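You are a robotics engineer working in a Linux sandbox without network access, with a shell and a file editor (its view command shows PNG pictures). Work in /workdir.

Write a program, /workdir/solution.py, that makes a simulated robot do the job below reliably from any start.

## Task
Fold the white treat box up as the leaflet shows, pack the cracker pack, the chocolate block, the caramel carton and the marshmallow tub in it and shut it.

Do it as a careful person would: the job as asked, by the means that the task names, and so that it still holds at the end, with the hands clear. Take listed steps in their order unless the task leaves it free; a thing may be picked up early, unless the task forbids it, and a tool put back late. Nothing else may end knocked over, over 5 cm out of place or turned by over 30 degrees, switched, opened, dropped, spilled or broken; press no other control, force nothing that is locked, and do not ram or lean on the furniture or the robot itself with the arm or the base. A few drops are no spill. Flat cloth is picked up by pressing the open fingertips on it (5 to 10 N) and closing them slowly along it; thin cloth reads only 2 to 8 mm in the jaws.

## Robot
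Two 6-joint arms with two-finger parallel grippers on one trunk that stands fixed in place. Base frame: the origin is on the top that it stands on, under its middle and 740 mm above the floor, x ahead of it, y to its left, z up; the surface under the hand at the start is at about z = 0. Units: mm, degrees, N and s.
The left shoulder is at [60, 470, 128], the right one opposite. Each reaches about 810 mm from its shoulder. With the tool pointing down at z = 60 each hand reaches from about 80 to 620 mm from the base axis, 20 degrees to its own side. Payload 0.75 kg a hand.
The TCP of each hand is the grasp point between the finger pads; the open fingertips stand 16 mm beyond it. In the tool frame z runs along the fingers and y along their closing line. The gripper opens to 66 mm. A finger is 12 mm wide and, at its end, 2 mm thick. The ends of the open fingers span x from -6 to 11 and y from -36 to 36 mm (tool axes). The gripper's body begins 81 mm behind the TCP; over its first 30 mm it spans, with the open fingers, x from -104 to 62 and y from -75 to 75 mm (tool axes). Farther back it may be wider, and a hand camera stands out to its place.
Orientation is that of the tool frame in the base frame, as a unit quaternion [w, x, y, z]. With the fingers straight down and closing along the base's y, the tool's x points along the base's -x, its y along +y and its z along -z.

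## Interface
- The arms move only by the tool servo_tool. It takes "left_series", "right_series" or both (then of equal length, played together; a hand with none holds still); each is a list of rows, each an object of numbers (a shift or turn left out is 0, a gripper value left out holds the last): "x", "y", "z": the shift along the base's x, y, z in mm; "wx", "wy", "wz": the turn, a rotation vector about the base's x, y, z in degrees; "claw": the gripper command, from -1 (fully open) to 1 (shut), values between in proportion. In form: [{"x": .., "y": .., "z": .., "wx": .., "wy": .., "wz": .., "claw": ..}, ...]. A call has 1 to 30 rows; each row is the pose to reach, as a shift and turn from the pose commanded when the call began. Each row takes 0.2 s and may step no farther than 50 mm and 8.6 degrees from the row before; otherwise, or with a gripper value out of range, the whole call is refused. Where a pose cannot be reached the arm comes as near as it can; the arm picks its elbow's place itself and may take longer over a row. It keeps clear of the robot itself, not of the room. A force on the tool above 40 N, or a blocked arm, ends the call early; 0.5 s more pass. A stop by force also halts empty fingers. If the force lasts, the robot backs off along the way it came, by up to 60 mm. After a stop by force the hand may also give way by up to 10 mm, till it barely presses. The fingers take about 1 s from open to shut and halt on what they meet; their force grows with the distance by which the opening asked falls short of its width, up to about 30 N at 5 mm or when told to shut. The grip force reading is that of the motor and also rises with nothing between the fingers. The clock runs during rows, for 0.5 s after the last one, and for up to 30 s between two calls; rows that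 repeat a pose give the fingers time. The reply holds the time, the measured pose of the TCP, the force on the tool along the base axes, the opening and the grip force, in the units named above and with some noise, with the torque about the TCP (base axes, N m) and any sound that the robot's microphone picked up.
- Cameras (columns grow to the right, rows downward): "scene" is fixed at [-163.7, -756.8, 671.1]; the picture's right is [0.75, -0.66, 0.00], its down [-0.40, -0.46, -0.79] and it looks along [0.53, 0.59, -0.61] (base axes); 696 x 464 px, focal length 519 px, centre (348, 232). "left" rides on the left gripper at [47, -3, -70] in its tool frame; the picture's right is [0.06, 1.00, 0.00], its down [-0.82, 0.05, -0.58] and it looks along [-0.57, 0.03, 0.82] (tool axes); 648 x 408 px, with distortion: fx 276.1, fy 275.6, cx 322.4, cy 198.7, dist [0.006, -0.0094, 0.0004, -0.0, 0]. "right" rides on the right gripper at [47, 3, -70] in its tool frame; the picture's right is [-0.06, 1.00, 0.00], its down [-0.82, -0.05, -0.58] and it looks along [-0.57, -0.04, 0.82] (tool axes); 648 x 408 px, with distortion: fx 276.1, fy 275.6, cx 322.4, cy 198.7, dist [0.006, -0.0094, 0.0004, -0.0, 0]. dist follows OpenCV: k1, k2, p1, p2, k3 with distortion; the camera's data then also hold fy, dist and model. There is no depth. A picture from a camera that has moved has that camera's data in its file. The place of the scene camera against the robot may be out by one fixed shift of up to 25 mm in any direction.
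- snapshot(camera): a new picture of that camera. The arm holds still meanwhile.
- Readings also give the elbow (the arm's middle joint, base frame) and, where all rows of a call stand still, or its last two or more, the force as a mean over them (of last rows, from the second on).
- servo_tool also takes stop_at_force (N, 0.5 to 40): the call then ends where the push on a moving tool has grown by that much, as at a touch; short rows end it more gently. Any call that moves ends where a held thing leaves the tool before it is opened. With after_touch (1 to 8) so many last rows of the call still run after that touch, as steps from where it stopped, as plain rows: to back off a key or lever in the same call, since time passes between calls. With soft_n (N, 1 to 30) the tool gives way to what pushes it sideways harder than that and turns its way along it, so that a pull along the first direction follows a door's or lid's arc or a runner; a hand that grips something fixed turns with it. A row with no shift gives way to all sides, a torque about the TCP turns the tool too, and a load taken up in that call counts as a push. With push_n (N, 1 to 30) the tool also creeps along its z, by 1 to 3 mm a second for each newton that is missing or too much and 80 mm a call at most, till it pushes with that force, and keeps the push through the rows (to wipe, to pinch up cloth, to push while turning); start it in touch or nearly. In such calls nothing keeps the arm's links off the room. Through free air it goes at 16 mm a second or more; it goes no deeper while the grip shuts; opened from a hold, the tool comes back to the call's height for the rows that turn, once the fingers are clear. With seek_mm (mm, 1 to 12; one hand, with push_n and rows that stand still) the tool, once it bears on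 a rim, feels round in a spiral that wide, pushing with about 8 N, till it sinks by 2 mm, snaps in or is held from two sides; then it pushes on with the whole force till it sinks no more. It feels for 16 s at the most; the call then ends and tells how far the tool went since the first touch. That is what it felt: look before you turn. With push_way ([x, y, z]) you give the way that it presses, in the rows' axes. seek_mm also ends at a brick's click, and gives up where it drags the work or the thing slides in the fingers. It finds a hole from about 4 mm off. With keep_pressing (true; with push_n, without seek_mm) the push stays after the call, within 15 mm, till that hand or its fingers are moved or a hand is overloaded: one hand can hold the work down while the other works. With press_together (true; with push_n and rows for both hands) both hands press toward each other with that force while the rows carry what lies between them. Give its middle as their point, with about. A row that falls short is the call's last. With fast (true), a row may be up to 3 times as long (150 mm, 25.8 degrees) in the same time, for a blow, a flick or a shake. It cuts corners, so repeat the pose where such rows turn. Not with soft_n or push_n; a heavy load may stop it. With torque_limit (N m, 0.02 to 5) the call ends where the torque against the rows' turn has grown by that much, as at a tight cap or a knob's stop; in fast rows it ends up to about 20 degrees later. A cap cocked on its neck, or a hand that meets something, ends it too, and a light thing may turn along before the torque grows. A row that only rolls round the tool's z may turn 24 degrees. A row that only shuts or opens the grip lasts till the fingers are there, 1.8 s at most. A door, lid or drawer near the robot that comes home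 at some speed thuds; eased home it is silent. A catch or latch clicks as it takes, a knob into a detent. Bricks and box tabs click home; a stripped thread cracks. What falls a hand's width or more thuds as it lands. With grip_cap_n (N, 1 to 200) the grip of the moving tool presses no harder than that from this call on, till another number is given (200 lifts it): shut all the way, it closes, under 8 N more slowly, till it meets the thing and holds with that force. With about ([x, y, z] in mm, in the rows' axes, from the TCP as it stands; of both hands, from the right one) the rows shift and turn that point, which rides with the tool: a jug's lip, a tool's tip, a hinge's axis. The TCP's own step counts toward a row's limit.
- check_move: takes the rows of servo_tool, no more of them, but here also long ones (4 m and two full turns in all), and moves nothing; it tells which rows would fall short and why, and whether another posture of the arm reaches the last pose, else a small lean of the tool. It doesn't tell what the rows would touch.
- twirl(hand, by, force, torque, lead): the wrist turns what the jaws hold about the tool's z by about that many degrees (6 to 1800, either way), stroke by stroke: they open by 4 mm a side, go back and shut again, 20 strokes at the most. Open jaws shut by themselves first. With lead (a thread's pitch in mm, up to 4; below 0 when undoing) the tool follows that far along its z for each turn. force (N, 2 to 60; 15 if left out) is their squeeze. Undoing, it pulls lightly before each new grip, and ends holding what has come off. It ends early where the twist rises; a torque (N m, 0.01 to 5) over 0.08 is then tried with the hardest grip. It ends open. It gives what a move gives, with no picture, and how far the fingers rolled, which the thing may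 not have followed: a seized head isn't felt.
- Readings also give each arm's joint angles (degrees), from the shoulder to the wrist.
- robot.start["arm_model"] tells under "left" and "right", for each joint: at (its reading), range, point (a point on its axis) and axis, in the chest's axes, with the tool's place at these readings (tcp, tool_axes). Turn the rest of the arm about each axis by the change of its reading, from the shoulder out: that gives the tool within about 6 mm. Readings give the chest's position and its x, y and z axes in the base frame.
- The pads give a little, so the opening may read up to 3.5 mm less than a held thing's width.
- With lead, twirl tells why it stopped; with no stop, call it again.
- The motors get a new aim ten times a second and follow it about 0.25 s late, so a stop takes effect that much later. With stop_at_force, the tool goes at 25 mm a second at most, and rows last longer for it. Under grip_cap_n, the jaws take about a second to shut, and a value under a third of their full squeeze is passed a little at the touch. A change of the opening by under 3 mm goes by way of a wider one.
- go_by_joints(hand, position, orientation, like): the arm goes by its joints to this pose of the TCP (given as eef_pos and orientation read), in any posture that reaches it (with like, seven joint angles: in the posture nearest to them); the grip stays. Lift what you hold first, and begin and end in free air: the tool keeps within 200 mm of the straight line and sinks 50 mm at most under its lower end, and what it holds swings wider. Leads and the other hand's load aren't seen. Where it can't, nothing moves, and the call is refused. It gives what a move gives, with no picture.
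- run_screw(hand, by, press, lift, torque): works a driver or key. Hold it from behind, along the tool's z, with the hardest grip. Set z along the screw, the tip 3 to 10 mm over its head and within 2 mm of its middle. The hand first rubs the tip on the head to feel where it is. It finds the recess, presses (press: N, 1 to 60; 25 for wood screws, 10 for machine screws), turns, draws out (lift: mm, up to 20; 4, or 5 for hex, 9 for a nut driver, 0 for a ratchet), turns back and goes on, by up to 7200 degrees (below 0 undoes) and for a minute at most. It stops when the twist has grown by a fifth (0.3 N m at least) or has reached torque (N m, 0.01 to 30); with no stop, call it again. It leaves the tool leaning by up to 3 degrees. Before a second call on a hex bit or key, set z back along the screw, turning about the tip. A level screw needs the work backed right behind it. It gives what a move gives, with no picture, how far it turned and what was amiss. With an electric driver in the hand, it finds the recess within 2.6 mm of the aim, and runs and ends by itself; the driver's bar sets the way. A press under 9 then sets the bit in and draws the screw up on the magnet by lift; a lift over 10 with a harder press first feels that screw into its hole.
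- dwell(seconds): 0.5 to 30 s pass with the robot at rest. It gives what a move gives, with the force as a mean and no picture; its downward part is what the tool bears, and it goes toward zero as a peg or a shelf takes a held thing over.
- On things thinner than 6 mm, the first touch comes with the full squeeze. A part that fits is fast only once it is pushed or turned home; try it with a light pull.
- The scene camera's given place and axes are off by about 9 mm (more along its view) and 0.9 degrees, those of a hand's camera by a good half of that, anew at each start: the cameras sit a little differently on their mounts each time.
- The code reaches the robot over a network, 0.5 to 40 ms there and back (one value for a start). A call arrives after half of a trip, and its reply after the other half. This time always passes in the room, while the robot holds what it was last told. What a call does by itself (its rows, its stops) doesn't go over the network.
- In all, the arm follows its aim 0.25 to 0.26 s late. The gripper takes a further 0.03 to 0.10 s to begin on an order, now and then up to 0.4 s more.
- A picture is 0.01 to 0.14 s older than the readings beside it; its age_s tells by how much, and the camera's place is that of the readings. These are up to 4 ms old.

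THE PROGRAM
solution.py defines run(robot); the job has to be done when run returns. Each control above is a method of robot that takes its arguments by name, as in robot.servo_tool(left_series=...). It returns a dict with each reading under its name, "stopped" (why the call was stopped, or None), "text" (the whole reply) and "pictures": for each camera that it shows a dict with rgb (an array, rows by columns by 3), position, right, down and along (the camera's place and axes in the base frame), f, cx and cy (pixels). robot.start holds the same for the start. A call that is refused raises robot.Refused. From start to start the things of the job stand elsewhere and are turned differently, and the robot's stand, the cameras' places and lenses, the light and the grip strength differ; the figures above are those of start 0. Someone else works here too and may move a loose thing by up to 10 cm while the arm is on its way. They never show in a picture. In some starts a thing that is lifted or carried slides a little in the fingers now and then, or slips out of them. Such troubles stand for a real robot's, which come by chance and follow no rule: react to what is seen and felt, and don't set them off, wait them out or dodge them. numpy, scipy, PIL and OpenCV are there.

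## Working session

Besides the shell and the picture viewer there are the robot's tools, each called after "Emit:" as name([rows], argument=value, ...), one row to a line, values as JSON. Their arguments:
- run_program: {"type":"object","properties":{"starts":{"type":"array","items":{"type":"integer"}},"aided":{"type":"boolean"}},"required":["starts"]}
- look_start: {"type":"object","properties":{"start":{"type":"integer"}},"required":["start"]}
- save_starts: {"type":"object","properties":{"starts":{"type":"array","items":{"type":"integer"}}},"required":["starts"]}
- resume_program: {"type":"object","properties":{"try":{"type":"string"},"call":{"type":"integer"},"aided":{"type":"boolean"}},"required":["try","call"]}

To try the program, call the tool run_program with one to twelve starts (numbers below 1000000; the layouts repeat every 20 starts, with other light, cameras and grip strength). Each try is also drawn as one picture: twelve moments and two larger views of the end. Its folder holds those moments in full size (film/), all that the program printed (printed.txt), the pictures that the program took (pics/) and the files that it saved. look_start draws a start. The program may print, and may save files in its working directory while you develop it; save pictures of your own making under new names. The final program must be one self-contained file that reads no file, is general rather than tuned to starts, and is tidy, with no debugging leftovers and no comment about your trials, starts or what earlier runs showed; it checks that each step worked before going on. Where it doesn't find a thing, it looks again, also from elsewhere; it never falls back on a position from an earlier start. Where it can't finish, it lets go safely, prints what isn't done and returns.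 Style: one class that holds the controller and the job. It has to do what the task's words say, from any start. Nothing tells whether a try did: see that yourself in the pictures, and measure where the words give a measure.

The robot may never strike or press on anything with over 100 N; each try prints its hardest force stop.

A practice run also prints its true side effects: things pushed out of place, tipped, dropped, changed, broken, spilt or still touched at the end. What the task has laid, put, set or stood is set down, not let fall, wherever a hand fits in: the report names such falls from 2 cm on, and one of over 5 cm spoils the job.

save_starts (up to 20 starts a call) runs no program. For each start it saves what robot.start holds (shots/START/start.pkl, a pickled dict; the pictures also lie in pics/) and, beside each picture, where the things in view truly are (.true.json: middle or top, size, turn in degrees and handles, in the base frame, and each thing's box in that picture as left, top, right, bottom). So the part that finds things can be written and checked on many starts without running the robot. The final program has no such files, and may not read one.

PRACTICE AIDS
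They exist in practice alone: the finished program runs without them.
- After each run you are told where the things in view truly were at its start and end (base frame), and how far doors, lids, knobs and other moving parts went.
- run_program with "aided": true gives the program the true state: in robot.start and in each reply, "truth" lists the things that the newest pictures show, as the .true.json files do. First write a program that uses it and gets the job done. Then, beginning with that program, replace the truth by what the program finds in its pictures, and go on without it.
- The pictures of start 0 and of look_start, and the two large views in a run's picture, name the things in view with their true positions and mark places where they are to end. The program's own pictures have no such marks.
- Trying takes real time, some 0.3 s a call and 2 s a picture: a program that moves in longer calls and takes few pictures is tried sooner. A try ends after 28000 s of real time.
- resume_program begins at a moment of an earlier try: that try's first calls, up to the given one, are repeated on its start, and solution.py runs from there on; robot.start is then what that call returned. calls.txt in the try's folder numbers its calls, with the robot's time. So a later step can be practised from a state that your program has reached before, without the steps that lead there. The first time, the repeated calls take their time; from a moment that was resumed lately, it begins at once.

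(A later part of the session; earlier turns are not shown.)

Emit:
run_program(starts=[452], aided=true)

```text
start 452: the program ran to its end; ended at 16 s after 262 calls; force stops 0; side effects: none; picture: runs/092_start452/film.png
truly, at the start (base frame, mm): white treat box middle [225.0, -224.0, 2.0], turned -165.0 degrees; cracker pack middle [167.0, 80.0, 15.0], turned -93.0 degrees; white treat box inside top [225.0, -226.0, 3.0], turned -165.0 degrees; chocolate block middle [296.0, 109.0, 10.0], turned -66.0 degrees; caramel carton middle [191.0, 282.0, 15.0], turned 44.0 degrees; marshmallow tub middle [420.0, 209.0, 18.0], turned -48.0 degrees; white treat box left side middle [336.0, -194.0, 2.0], turned to 0.0 degrees (shut 90.0, open 0.0); white treat box left front ear middle [304.0, -76.0, 2.0], turned to -0.0 degrees (shut 90.0, open 0.0); white treat box front wall middle [193.0, -108.0, 2.0], turned to -0.0 degrees (shut 90.0, open 0.0); box leaflet middle [542.0, -151.0, 133.0], turned -92.0 degrees; white treat box wall top middle [186.0, -82.0, 2.0], turned to -0.0 degrees (shut 90.0, open 0.0); white treat box inner wall middle [179.0, -56.0, 2.0], turned to 0.0 degrees (shut 90.0, open 0.0); white treat box left back ear middle [368.0, -310.0, 2.0], turned to 0.0 degrees (shut 90.0, open 0.0); white treat box back wall middle [257.0, -341.0, 2.0], turned to -0.0 degrees (shut 90.0, open 0.0); white treat box right side middle [113.0, -255.0, 2.0], turned to 0.0 degrees (shut 90.0, open 0.0); white treat box right front ear middle [81.0, -137.0, 2.0], turned to -0.0 degrees (shut 90.0, open 0.0)
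truly, at the end (base frame, mm): white treat box middle [225.0, -224.0, 2.0], turned -165.0 degrees; cracker pack middle [167.0, 80.0, 15.0], turned -93.0 degrees; white treat box inside top [225.0, -226.0, 3.0], turned -165.0 degrees; chocolate block middle [296.0, 109.0, 10.0], turned -66.0 degrees; caramel carton middle [191.0, 282.0, 15.0], turned 44.0 degrees; marshmallow tub middle [420.0, 209.0, 18.0], turned -48.0 degrees; palm crown middle [180.0, 390.0, 13.0], turned -90.0 degrees; coconut collar middle [300.0, 390.0, 15.0], turned -90.0 degrees; white treat box back wall middle [257.0, -341.0, 2.0], turned to -0.0 degrees (shut 90.0, open 0.0); white treat box right back ear middle [145.0, -371.0, 2.0], turned to 0.0 degrees (shut 90.0, open 0.0); white treat box left back ear middle [368.0, -310.0, 2.0], turned to 0.0 degrees (shut 90.0, open 0.0); white treat box lid middle [287.0, -452.0, 2.0], turned to 0.0 degrees (shut 90.0, open 0.0); small trunk ring middle [160.0, 495.0, 8.0], turned -90.0 degrees; white treat box right side middle [113.0, -255.0, 2.0], turned to 0.0 degrees (shut 90.0, open 0.0); white treat box left side middle [336.0, -194.0, 2.0], turned to 0.0 degrees (shut 90.0, open 0.0); medium trunk ring middle [240.0, 495.0, 8.0], turned -90.0 degrees
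truly, parts that move: white treat box left side turns from 90 (shut) to 0 (open) degrees: 0 at the start, 0 to 0 on the way, 0 at the end; white treat box left front ear turns from 90 (shut) to 0 (open) degrees: -0 at the start, -0 to -0 on the way, -0 at the end; white treat box front wall turns from 90 (shut) to 0 (open) degrees: -0 at the start, -0 to -0 on the way, -0 at the end; white treat box wall top turns from 90 (shut) to 0 (open) degrees: -0 at the start, -0 to -0 on the way, -0 at the end; white treat box inner wall turns from 90 (shut) to 0 (open) degrees: 0 at the start, 0 to 0 on the way, 0 at the end; white treat box left back ear turns from 90 (shut) to 0 (open) degrees: 0 at the start, 0 to 0 on the way, 0 at the end; white treat box back wall turns from 90 (shut) to 0 (open) degrees: -0 at the start, -0 to -0 on the way, -0 at the end; white treat box right side turns from 90 (shut) to 0 (open) degrees: 0 at the start, 0 to 0 on the way, 0 at the end
```

```bash
cd /workdir; cp solution_091.py solution.py; cat runs/092*/out.txt
```

```text
2 [102. 314.  43.] 0 left hand would fall short: row 4 (row 4: the arm would meet the robot's body; short by 31.0 mm and 0.0 degrees; no clear posture reaches the last pose from here; it does with the tool turned by [11.0, 10.0, 0.0] degrees about the base axes)
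2 [210.9 302.  -11.8] 0 every row is in reach
2 [170.1 318.8  94. ] 0 every row is in reach
2 [147.4 350.   69.6] 0 left hand would fall short: row 3, 4 (row 3: the arm would meet the robot's body; short by 23.0 mm and 0.0 degrees; no clear posture reaches the last pose from here; it does with the tool turned by [27.0, 13.0, 0.0] degrees about the base axes)
2 [  78.2  296.6 -244.4] 10 left hand would fall short: row 2, 3, 4 (row 2: joint 6 at its end (1 is at the shoulder); short by 6.0 mm and 25.0 degrees; no clear posture reaches the last pose from here; it does with the tool turned by [6.0, -13.0, 3.0] degrees about the base axes)
2 [ 38.  270.8 -46.3] 0 every row is in reach
```

```bash
cd /workdir/src; python - <<'E'
from load import *
import re
C=pickle.load(open(glob.glob('/workdir/runs/092*')[0]+'/checks.pkl','rb')); rows=[]
for tip,tool,r in C:
    t=r['text']; bad='body' in t
    if not bad and 'every' not in t: continue
    m=re.search(r'short: row ([\d, ]+) \(row (\d).*short by ([\d.]+)',t)
    P=GRIPPER@tool.T+tip; d=norm((P-SHOULDER[LEFT])[:,:2]); o=(tip-SHOULDER[LEFT])[:2]
    rel=wrap(atan2(tool[1,0],tool[0,0])-atan2(o[1],o[0])); 
    rows.append((norm(o),rel,np.degrees(np.arcsin(tool[:2,2]@o/norm(o))),d[:8].min(),d[8:20].min(),d[20:24].min(),d[24:28].min(),bad,m.groups() if m else ''))
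print(len(rows),sum(r[7] for r in rows))
for r in sorted(rows,key=lambda r:min(r[3:7])):
    if r[7] or min(r[3:7])<118: print('d%.0f rel%.0f lean%.0f f%.0f rail%.0f back%.0f cam%.0f'%r[:7],'BAD' if r[7] else '',*r[8])
E
```

```text
257 95
d149 rel22 lean9 f112 rail88 back31 cam185 BAD 4 4 43.0
d137 rel-128 lean12 f67 rail34 back163 cam83 BAD 3, 4 3 40.0
d171 rel-20 lean19 f126 rail89 back35 cam181 BAD 3, 4 3 9.0
d142 rel53 lean12 f75 rail40 back99 cam136 BAD 3, 4 3 40.0
d147 rel-134 lean14 f79 rail43 back177 cam82 BAD 3, 4 3 34.0
d148 rel-51 lean12 f82 rail45 back99 cam143 BAD 3, 4 3 29.0
d137 rel-154 lean9 f93 rail72 back210 cam46 BAD 3, 4 3 17.0
d136 rel-65 lean4 f73 rail48 back118 cam142 BAD 3, 4 3 39.0
d129 rel34 lean-8 f104 rail94 back48 cam196 BAD 3, 4 3 39.0
d142 rel-62 lean9 f75 rail51 back120 cam132 BAD 3, 4 3 39.0
d129 rel-58 lean0 f75 rail52 back94 cam163 BAD 3, 4 3 39.0
d145 rel-50 lean6 f87 rail55 back92 cam163 BAD 3, 4 3 34.0
d141 rel-111 lean4 f76 rail56 back172 cam111 BAD 3, 4 3 41.0
d157 rel-144 lean16 f94 rail57 back195 cam69 BAD 3, 4 3 17.0
d158 rel150 lean17 f100 rail65 back200 cam58 BAD 3, 4 3 11.0
d159 rel-35 lean16 f101 rail59 back66 cam162 BAD 3, 4 3 15.0
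d141 rel-115 lean0 f80 rail60 back198 cam103 BAD 3, 4 3 39.0
d132 rel-94 lean0 f74 rail60 back160 cam123 BAD 3, 4 3 39.0
d135 rel-109 lean-3 f78 rail61 back196 cam103 BAD 3, 4 3 40.0
d178 rel169 lean20 f137 rail107 back230 cam61 BAD 4 4 16.0
d164 rel142 lean16 f100 rail62 back200 cam77 BAD 4 4 38.0
d137 rel-88 lean0 f80 rail63 back163 cam122 BAD 3, 4 3 46.0
d163 rel-35 lean16 f105 rail64 back68 cam166 BAD 3, 4 3 13.0
d151 rel36 lean8 f101 rail71 back64 cam178 BAD 3, 4 3 16.0
d131 rel-105 lean-5 f77 rail64 back195 cam101 BAD 3, 4 3 47.0
d171 rel24 lean0 f141 rail126 back65 cam230 
d149 rel-111 lean7 f82 rail65 back157 cam122 BAD 3, 4 3 33.0
d146 rel-35 lean-8 f118 rail107 back65 cam212 BAD 4 4 14.0
d151 rel113 lean4 f86 rail65 back183 cam118 BAD 3, 4 3 14.0
d145 rel-62 lean0 f88 rail66 back111 cam173 BAD 3, 4 3 39.0
d132 rel-106 lean-6 f79 rail66 back198 cam102 BAD 3, 4 3 39.0
d156 rel63 lean5 f93 rail67 back125 cam163 BAD 3, 4 3 24.0
d156 rel132 lean7 f95 rail67 back210 cam91 BAD 3, 4 3 8.0
d140 rel67 lean-4 f87 rail68 back107 cam173 BAD 3, 4 3 44.0
d174 rel153 lean18 f118 rail82 back217 cam68 BAD 4 4 37.0
d141 rel-129 lean0 f86 rail68 back216 cam86 BAD 3, 4 3 27.0
d146 rel-58 lean0 f91 rail68 back104 cam178 BAD 3, 4 3 23.0
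d145 rel-98 lean3 f87 rail69 back141 cam140 BAD 3, 4 3 42.0
d143 rel155 lean0 f110 rail101 back242 cam69 BAD 4 4 14.0
d142 rel-169 lean0 f123 rail113 back249 cam69 
d139 rel-42 lean-7 f105 rail92 back69 cam199 BAD 3, 4 3 33.0
d165 rel61 lean9 f97 rail70 back131 cam154 BAD 3, 4 3 17.0
d150 rel-77 lean0 f90 rail71 back142 cam160 BAD 3, 4 3 20.0
d145 rel164 lean0 f121 rail115 back250 cam71 BAD 4 4 16.0
d152 rel60 lean0 f96 rail73 back112 cam181 BAD 3, 4 3 22.0
d148 rel42 lean0 f103 rail84 back74 cam195 BAD 3, 4 3 5.0
d145 rel149 lean0 f106 rail95 back240 cam74 BAD 4 4 35.0
d139 rel141 lean0 f93 rail79 back227 cam74 BAD 3, 4 3 40.0
d149 rel-89 lean-0 f91 rail74 back149 cam150 BAD 3, 4 3 44.0
d198 rel-24 lean9 f157 rail128 back74 cam232 
d134 rel158 lean-9 f114 rail114 back248 cam74 BAD 3, 4 3 15.0
d148 rel111 lean-4 f91 rail75 back209 cam113 BAD 3, 4 3 43.0
d165 rel151 lean9 f117 rail93 back235 cam75 
d141 rel41 lean-15 f115 rail111 back75 cam211 BAD 3, 4 3 5.0
d209 rel-18 lean10 f174 rail147 back76 cam246 
d132 rel-136 lean-7 f92 rail83 back228 cam78 BAD 3, 4 3 41.0
d154 rel-95 lean2 f96 rail78 back146 cam151 BAD 3, 4 3 15.0
d155 rel-77 lean4 f93 rail78 back160 cam137 BAD 3, 4 3 28.0
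d189 rel20 lean0 f163 rail148 back79 cam251 
d186 rel-153 lean18 f129 rail93 back229 cam79 BAD 4 4 15.0
d159 rel-74 lean0 f99 rail80 back145 cam171 BAD 3, 4 3 19.0
d160 rel-63 lean0 f102 rail80 back124 cam184 BAD 4 4 31.0
d150 rel-91 lean0 f94 rail80 back168 cam142 BAD 3, 4 3 23.0
d191 rel20 lean0 f164 rail149 back80 cam252 
d156 rel83 lean0 f97 rail80 back158 cam158 BAD 3, 4 3 12.0
d145 rel-139 lean0 f96 rail81 back230 cam80 BAD 3, 4 3 40.0
d140 rel-127 lean-6 f93 rail81 back225 cam92 BAD 3, 4 3 23.0
d165 rel-109 lean6 f99 rail81 back170 cam137 BAD 3, 4 3 19.0
d154 rel-87 lean0 f96 rail81 back164 cam150 BAD 3, 4 3 14.0
d157 rel93 lean-1 f99 rail83 back192 cam132 BAD 4 4 35.0
d155 rel-97 lean1 f96 rail83 back165 cam144 BAD 3, 4 3 13.0
d157 rel-155 lean0 f122 rail112 back255 cam83 BAD 4 4 21.0
d138 rel-62 lean-9 f96 rail84 back97 cam187 BAD 3, 4 3 46.0
d165 rel-110 lean0 f103 rail84 back210 cam131 BAD 3, 4 3 3.0
d232 rel-19 lean19 f185 rail146 back84 cam242 BAD 4 4 10.0
d140 rel131 lean-7 f96 rail85 back230 cam90 BAD 3, 4 3 31.0
d165 rel69 lean0 f106 rail85 back140 cam182 BAD 3, 4 3 9.0
d174 rel-64 lean4 f111 rail85 back140 cam178 BAD 4 4 43.0
d156 rel-89 lean0 f98 rail85 back169 cam150 BAD 3, 4 3 14.0
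d151 rel-122 lean-5 f100 rail86 back228 cam106 BAD 4 4 33.0
d165 rel-102 lean0 f104 rail87 back198 cam141 BAD 4 4 5.0
d184 rel-33 lean0 f146 rail127 back87 cam237 
d162 rel-158 lean0 f131 rail122 back263 cam88 
d164 rel-31 lean-17 f143 rail144 back89 cam242 
d133 rel137 lean-14 f102 rail102 back238 cam89 BAD 3, 4 3 41.0
d192 rel36 lean8 f142 rail110 back90 cam219 
d181 rel-151 lean9 f131 rail107 back250 cam90 
d185 rel156 lean9 f140 rail117 back258 cam91 
d165 rel95 lean0 f107 rail91 back187 cam150 BAD 3, 4 3 6.0
d165 rel33 lean-17 f144 rail144 back91 cam242 
d166 rel92 lean-1 f108 rail91 back197 cam141 BAD 3, 4 3 4.0
d172 rel-69 lean0 f113 rail91 back144 cam189 BAD 4 4 32.0
d181 rel-64 lean4 f118 rail92 back144 cam185 BAD 4 4 25.0
d194 rel39 lean15 f133 rail92 back97 cam195 BAD 4 4 14.0
d173 rel111 lean0 f112 rail92 back220 cam137 BAD 4 4 27.0
d197 rel132 lean13 f128 rail93 back224 cam122 
d145 rel-178 lean-10 f138 rail132 back269 cam93 
d197 rel-41 lean15 f134 rail93 back105 cam196 BAD 4 4 6.0
d195 rel-148 lean17 f134 rail97 back234 cam94 
d172 rel122 lean0 f113 rail94 back235 cam122 BAD 4 4 27.0
d172 rel122 lean0 f113 rail94 back235 cam123 BAD 4 4 24.0
d206 rel-35 lean16 f147 rail105 back94 cam208 BAD 4 4 7.0
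d180 rel40 lean0 f136 rail115 back95 cam227 
d198 rel-40 lean15 f136 rail95 back101 cam198 BAD 4 4 10.0
d170 rel95 lean2 f112 rail95 back161 cam165 
d171 rel-83 lean0 f112 rail95 back169 cam171 
d166 rel47 lean0 f117 rail95 back96 cam207 BAD 4 4 31.0
d152 rel170 lean-10 f139 rail139 back272 cam95 
d192 rel-62 lean9 f124 rail96 back150 cam180 
d140 rel-152 lean-18 f117 rail129 back260 cam96 
d201 rel133 lean13 f132 rail96 back227 cam125 
d180 rel73 lean6 f116 rail97 back167 cam164 BAD 4 4 36.0
d171 rel110 lean-3 f114 rail97 back227 cam136 BAD 4 4 12.0
d150 rel54 lean-11 f113 rail103 back98 cam206 BAD 3, 4 3 16.0
d156 rel164 lean-10 f140 rail141 back274 cam98 
d171 rel-35 lean-16 f148 rail147 back98 cam246 
d180 rel-74 lean5 f116 rail99 back169 cam163 BAD 4 4 34.0
d232 rel-17 lean10 f197 rail170 back99 cam270 
d169 rel144 lean0 f124 rail109 back257 cam100 
d181 rel74 lean3 f119 rail100 back167 cam176 
d212 rel-16 lean0 f189 rail174 back100 cam276 
d178 rel55 lean0 f123 rail101 back121 cam210 BAD 4 4 13.0
d185 rel-144 lean8 f130 rail103 back249 cam101 
d155 rel-59 lean-10 f114 rail102 back107 cam206 BAD 4 4 33.0
d190 rel111 lean4 f125 rail103 back215 cam152 
d185 rel-74 lean3 f123 rail103 back170 cam180 
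d176 rel-88 lean0 f118 rail104 back184 cam169 BAD 4 4 6.0
d183 rel77 lean0 f123 rail104 back169 cam189 
d181 rel99 lean3 f121 rail104 back175 cam167 
d174 rel178 lean0 f162 rail144 back284 cam105 
d179 rel-95 lean1 f121 rail105 back183 cam167 
d201 rel-118 lean9 f132 rail105 back214 cam153 
d187 rel43 lean0 f140 rail119 back105 cam231 
d178 rel-49 lean0 f128 rail106 back109 cam217 
d197 rel-125 lean6 f133 rail106 back240 cam137 
d183 rel-83 lean0 f124 rail107 back179 cam182 
d176 rel177 lean0 f164 rail146 back287 cam107 
d187 rel-76 lean0 f127 rail108 back169 cam195 
d162 rel-122 lean-10 f118 rail110 back245 cam123 BAD 4 4 12.0
d183 rel-97 lean-3 f126 rail110 back221 cam156 
d188 rel-123 lean0 f130 rail110 back250 cam137 
d185 rel-85 lean-2 f128 rail111 back164 cam194 
d216 rel-45 lean14 f151 rail111 back128 cam213 
d182 rel-38 lean-16 f158 rail153 back112 cam254 
d173 rel115 lean-8 f124 rail112 back244 cam137 
d173 rel-158 lean-9 f151 rail147 back286 cam113 
d189 rel53 lean0 f136 rail113 back125 cam223 
d183 rel-61 lean-5 f132 rail113 back135 cam218 
d188 rel88 lean-1 f131 rail114 back170 cam192 
d205 rel61 lean5 f142 rail114 back155 cam211 
d168 rel-55 lean-11 f130 rail118 back114 cam222 
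d222 rel25 lean0 f189 rail172 back114 cam280 
d220 rel27 lean0 f186 rail168 back114 cam277 
d202 rel-41 lean0 f157 rail136 back115 cam248 
d211 rel-172 lean10 f181 rail160 back293 cam116 
d208 rel-152 lean9 f158 rail133 back277 cam116 
d192 rel-83 lean-1 f134 rail117 back177 cam197 
d202 rel-109 lean6 f136 rail117 back206 cam169 
d206 rel-40 lean0 f161 rail140 back118 cam252 
d171 rel58 lean-10 f130 rail118 back122 cam221 
```

```bash
cd /workdir/src; python - <<'E'
from ed import *
sub('a_head.py','''                    *product((-35, 35), (-35, 35), (-215,))], float)
''','''                    *product((-35, 35), (-35, 35), (-215,))], float)
OFF_PEDESTAL = np.where(abs(GRIPPER[:, 0]) < 35, 120, 90)
''')
sub('a_head.py','self.sightings, self.blank_poses = [], []','self.sightings, self.blank_poses, self.grips_tried = [], [], []')
sub('d_treats.py','''        if not all(self.reachable(hand, tip + z * UP, tool, 8) for z in (0, 115)):
            return -1
''','''        if (not all(self.reachable(hand, tip + z * UP, tool, 8) for z in (0, 115))
                or any(norm((GRIPPER @ tool.T + tip - SHOULDER[hand])[:, :2]) < OFF_PEDESTAL)):
            return -1
''')
sub('d_treats.py','''        return 200 + min(self.room(tip, tool), 50) - strain - 300 * (1 + tool[2, 2])''',
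'''        tries = sum(norm(tip - old) < 10 and abs(tool - axes).max() < .08 for old, axes in self.grips_tried)
        return 200 + min(self.room(tip, tool), 50) - strain - 300 * (1 + tool[2, 2]) - 10 * tries''')
sub('d_treats.py','''        self.stand_by(OTHER[hand])
        self.travel(hand, tip + 60 * UP, tool, over=85)
''','''        self.grips_tried.append((tip, tool))
        self.stand_by(OTHER[hand])
        self.travel(hand, tip + 60 * UP, tool, over=85)
''')
between('d_treats.py','    def draw_near(self','    def inspect(','''    def drag(self, name, pose):
        """Drags a treat by its top if it lies too far from the nearer arm to be gripped, or too close."""
        hand = min(HANDS, key=lambda hand: norm((pose - SHOULDER[hand])[:2]))
        x, y, _ = pose - SHOULDER[hand]
        lean, sense, gap = (-32, -1, 4) if np.hypot(x, y) > 300 else (12, 1, 0)
        bearing, top = rot(z=atan2(y, x)), (TREATS[name].size[2] + gap) * UP
        tool, way = bearing @ rot(y=lean) @ DOWN, sense * bearing[:, 0]
        above = placed(pose, top + 60 * UP) + 20 * way
        if not self.reachable(hand, above, tool, 5):
            return pose
        self.stand_by(OTHER[hand])
        self.travel(hand, above, tool, over=85)
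        score, seen = self.match_treat(self.look(hand), name, pose, 40)
        if score < .42:
            return pose
        tip, shift = placed(seen, top), (60 - 10 * sense) * way
        self.approach(hand, (tip + 14 * UP, tool, 24))
        self.move(hand, (tip, tool), (tip, tool, 24, -7 * UP), (tip, tool, 24, 4 * way - 7 * UP),
                  (tip + shift, tool), step=5)
        self.move(hand, (tip + shift + 20 * UP, tool, 24, NO_FORCE), step=10)
        return seen + shift

''')
sub('d_treats.py','self.draw_near(name, pose)','self.drag(name, pose)')
sub('d_treats.py','(reach > 170)','(reach > 190)')
sub('dbg.py','def draw_near(s,n,p):\n        r=super().draw_near(n,p)','def drag(s,n,p):\n        r=super().drag(n,p)')
E
cat dry.py | head -50; python - <<'E'
from load import *
J=TreatBoxJob.__new__(TreatBoxJob); J.lane=150,400; J.grips_tried=[]
C=pickle.load(open(glob.glob('/workdir/runs/092*')[0]+'/checks.pkl','rb'))
print('bad allowed',sum('body' in r['text'] and J.merit(LEFT,t,T)>0 for t,T,r in C),'good banned',sum('every' in r['text'] and J.merit(LEFT,t,T)<0 for t,T,r in C))
for d in range(125,215,10):
    p=lambda y:vec(60+d*cos(-75),470+d*sin(-75),y)
    tool=rot(z=-75)@rot(y=12)@DOWN
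    print(d,'%.2f'%np.mean([(J.choose_grip('caramel carton',p(y)) or [0])[0]==LEFT for y in range(0,180,10)]),[J.reachable(LEFT,placed(p(0),z*UP)+20*rot(z=-75)[:,0],tool,5) for z in (20,96)],J.inverse(LEFT,placed(p(0),96*UP),tool))
E
```

```text
# kinematic dry run: dry.py layout [try call]
import sys,pickle,json,glob,numpy as np,os
sys.path.insert(0,'/workdir'); sys.path.insert(0,'/workdir/dev'); os.makedirs('/workdir/tmp/'+sys.argv[1],exist_ok=True); os.chdir('/workdir/tmp/'+sys.argv[1])
import solution as S, base0 as K, geo
from scipy.spatial import cKDTree
class R:
    Refused=KeyError
    def __init__(s,st):
        s.start=pickle.load(open(f'/workdir/shots/{st}/start.pkl','rb')); s.start['truth']=sum([json.load(open(f))['things'] for f in glob.glob(f'/workdir/shots/{st}/pics/*.true.json')],[]); s.n=0; pics=s.start['pictures']; s.st=st
        if len(sys.argv)>2: s.start=[l for l in pickle.load(open(glob.glob(f'/workdir/runs/{sys.argv[2]}*/log.pkl')[0],'rb')) if l['n']<=int(sys.argv[3]) and 'left_eef_pos' in l][-1]; s.n=int(sys.argv[3])
        s.p={h:(np.array(s.start[h+'_eef_pos']),K.q2R(s.start[h+'_orientation'])) for h in K.SH}; s.q={h:np.delete(s.start[h+'_joint angles'],2) for h in K.SH}; s.cur=dict(s.start); s.cur['pictures']=pics
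        s.p={h:K.fk(h,q+K.SAG*K.grav(h,q)) for h,q in s.q.items()}
    def servo_tool(s,**k):
        s.n+=1; p0=dict(s.p); N=max(len(k.get(h+'_series',[])) for h in K.SH); m=dict(gap=99,z=99,leaf=99,pole=99,dq=0,q4=99)
        for i in range(N):
            for h in K.SH:
                if h+'_series' not in k: continue
                r=k[h+'_series'][i]; n=(p0[h][0]+[r[c] for c in 'xyz'],K.rv([r['w'+c] for c in 'xyz'])@p0[h][1])
                assert np.linalg.norm(n[0]-s.p[h][0])<50 and np.linalg.norm(K.vr(n[1]@s.p[h][1].T))<8.6,(s.n,i)
                s.p[h]=n; q=K.ik(h,*n,s.q[h]); m['dq']=max(m['dq'],abs(q-s.q[h]).max()); m['q4']=min(m['q4'],abs(q[4])); s.q[h]=q; n=K.fk(h,q-K.SAG*K.grav(h,q))
                s.cur[h+'_eef_pos']=n[0]; s.cur[h+'_orientation']=K.Rot.from_matrix(n[1]).as_quat()[[3,0,1,2]]; s.cur[h+'_grip_width']=min(66,(1-r['claw'])*33+9)
            B={h:(geo.BODY+[0,0,16])@s.p[h][1].T+s.p[h][0] for h in K.SH}; a=np.vstack(list(B.values()))
            m['gap']=min(m['gap'],cKDTree(B['left']).query(B['right'],distance_upper_bound=99)[0].min()); m['z']=min(m['z'],a[:,2].min()); m['leaf']=min(m['leaf'],s.leaf(np.vstack([a]+[(geo.fingers(66)+[0,0,16])@s.p[h][1].T+s.p[h][0] for h in K.SH]))); m['pole']=min(m['pole'],np.hypot(a[:,0]+.3*a[:,2],a[:,1]).min()-30)
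        bad={k:round(v) for k,v in m.items() if (v>dict(xmax=425,dq=22)[k] if k in('xmax','dq') else v<15)}
        for k,v in bad.items(): key=(S.CUR.title.replace(' the',''),k); BAD[key]=(max if k=='dq' else min)(BAD.get(key,v),v)
        return dict(s.cur)
    def leaf(s,a):
        t=[t for t in s.start['truth'] if t['name']=='box leaflet']
        if not t: return 99
        p=(a-[*t[0]['centre'][:2],0])@S.rot(z=t[0]['yaw']+90); return np.max([(-96.5+.73*p[:,2]-p[:,0])*.8,abs(p[:,1])-210,p[:,2]-265],0).min()
    def snapshot(s,camera): s.n+=1; return dict(s.cur)
    def dwell(s,seconds): s.n+=1; return dict(s.cur)
exec(open('/workdir/dev/base1.py').read().split('TIP=')[0],vars(K))
S.Dev.spot_blank=lambda s,v:s.robot.box
S.Dev.calibrate_on=lambda s,v,d:True
if os.path.exists('/workdir/src/dryfix.py'): exec(open('/workdir/src/dryfix.py').read())
for st in (range(int(sys.argv[1][3]),20,2) if sys.argv[1][:3]=='all' else [int(sys.argv[1])]):
    BAD={}; S.FULL=st in(1,3) or len(sys.argv[1])<3; S.run(R(st)); print(st,*['%s:%s=%d;'%(*k,v) for k,v in BAD.items()]); o=open('out.txt').read()
    if 'Error' in o or '!' in o or 'DONE' not in o: print(st,*[l[:230] for l in o.split('\n') if '!' in l],o[-400:] if 'Error' in o else '',sep='\n')
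print('dry done')
bad allowed 95 good banned 0
125 1.00 [True, True] [ 75.  -32.5 143.2  -0.   81.3  -0. ]
135 1.00 [True, True] [ 75.  -30.1 141.7  -0.   80.4  -0. ]
145 1.00 [True, True] [ 75.  -27.9 140.2  -0.   79.7   0. ]
155 1.00 [True, True] [ 75.  -25.7 138.7  -0.   79.    0. ]
165 1.00 [True, True] [ 75.  -23.5 137.1  -0.   78.5  -0. ]
175 1.00 [True, True] [ 75.  -21.4 135.4  -0.   78.   -0. ]
185 1.00 [True, True] [ 75.  -19.4 133.7   0.   77.6   0. ]
195 1.00 [True, True] [ 75.  -17.4 132.   -0.   77.4  -0. ]
205 1.00 [True, True] [ 75.  -15.4 130.3  -0.   77.2  -0. ]Traceback (most recent call last):
  File "<stdin>", line 6, in <module>
  File "/workdir/src/ed.py", line 2, in sub
    s=open(f).read(); assert a in s,(f,a); open(f,'w').write(s.replace(a,b,cnt))
                             ^^^^^^
AssertionError: ('a_head.py', 'self.sightings, self.blank_poses = [], []')
```

```bash
cd /workdir; cmp solution.py solution_091.py && echo same; diff -r src src_091 | head -30; python endpics.py 091; wc -l src/*.py
```

```text
same
diff -r src/a_head.py src_091/a_head.py
86d85
< OFF_PEDESTAL = np.where(abs(GRIPPER[:, 0]) < 35, 120, 90)
Only in src: x14.py
   142 src/a_head.py
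   218 src/b_arm.py
   315 src/c_see.py
    12 src/cases.py
   317 src/d_treats.py
   105 src/dbg.py
    40 src/dry.py
    42 src/dryfix.py
    81 src/e_track.py
     4 src/ed.py
    21 src/eg.py
    14 src/em.py
     7 src/endpics.py
    14 src/ev.py
    36 src/evc.py
    25 src/evc2.py
    22 src/evg.py
    16 src/evt.py
   409 src/f_fold.py
     8 src/fw.py
     8 src/lifts.py
    21 src/load.py
    15 src/mkdata.py
    17 src/mktreat.py
     9 src/ov.py
    14 src/pa.py
    16 src/pl.py
    24 src/pl2.py
    25 src/pl3.py
    15 src/replay.py
     8 src/sc.py
    11 src/show.py
    10 src/sl.py
     4 src/st.py
     1 src/state.py
     9 src/sum.py
    17 src/t1.py
     3 src/t2.py
    13 src/t3.py
     8 src/t3b.py
     6 src/t4.py
    13 src/tl.py
    13 src/tt.py
     8 src/v1.py
     8 src/vt.py
     5 src/x1.py
     1 src/x10.py
    17 src/x11.py
    19 src/x12.py
    11 src/x13.py
    15 src/x14.py
     1 src/x2.py
    27 src/x3.py
    19 src/x4.py
     3 src/x5.py
    12 src/x6.py
     6 src/x7.py
     1 src/x8.py
     2 src/x9.py
     4 src/z_run.py
  2287 total
python3.13: can't open file '/workdir/endpics.py': [Errno 2] No such file or directory
```

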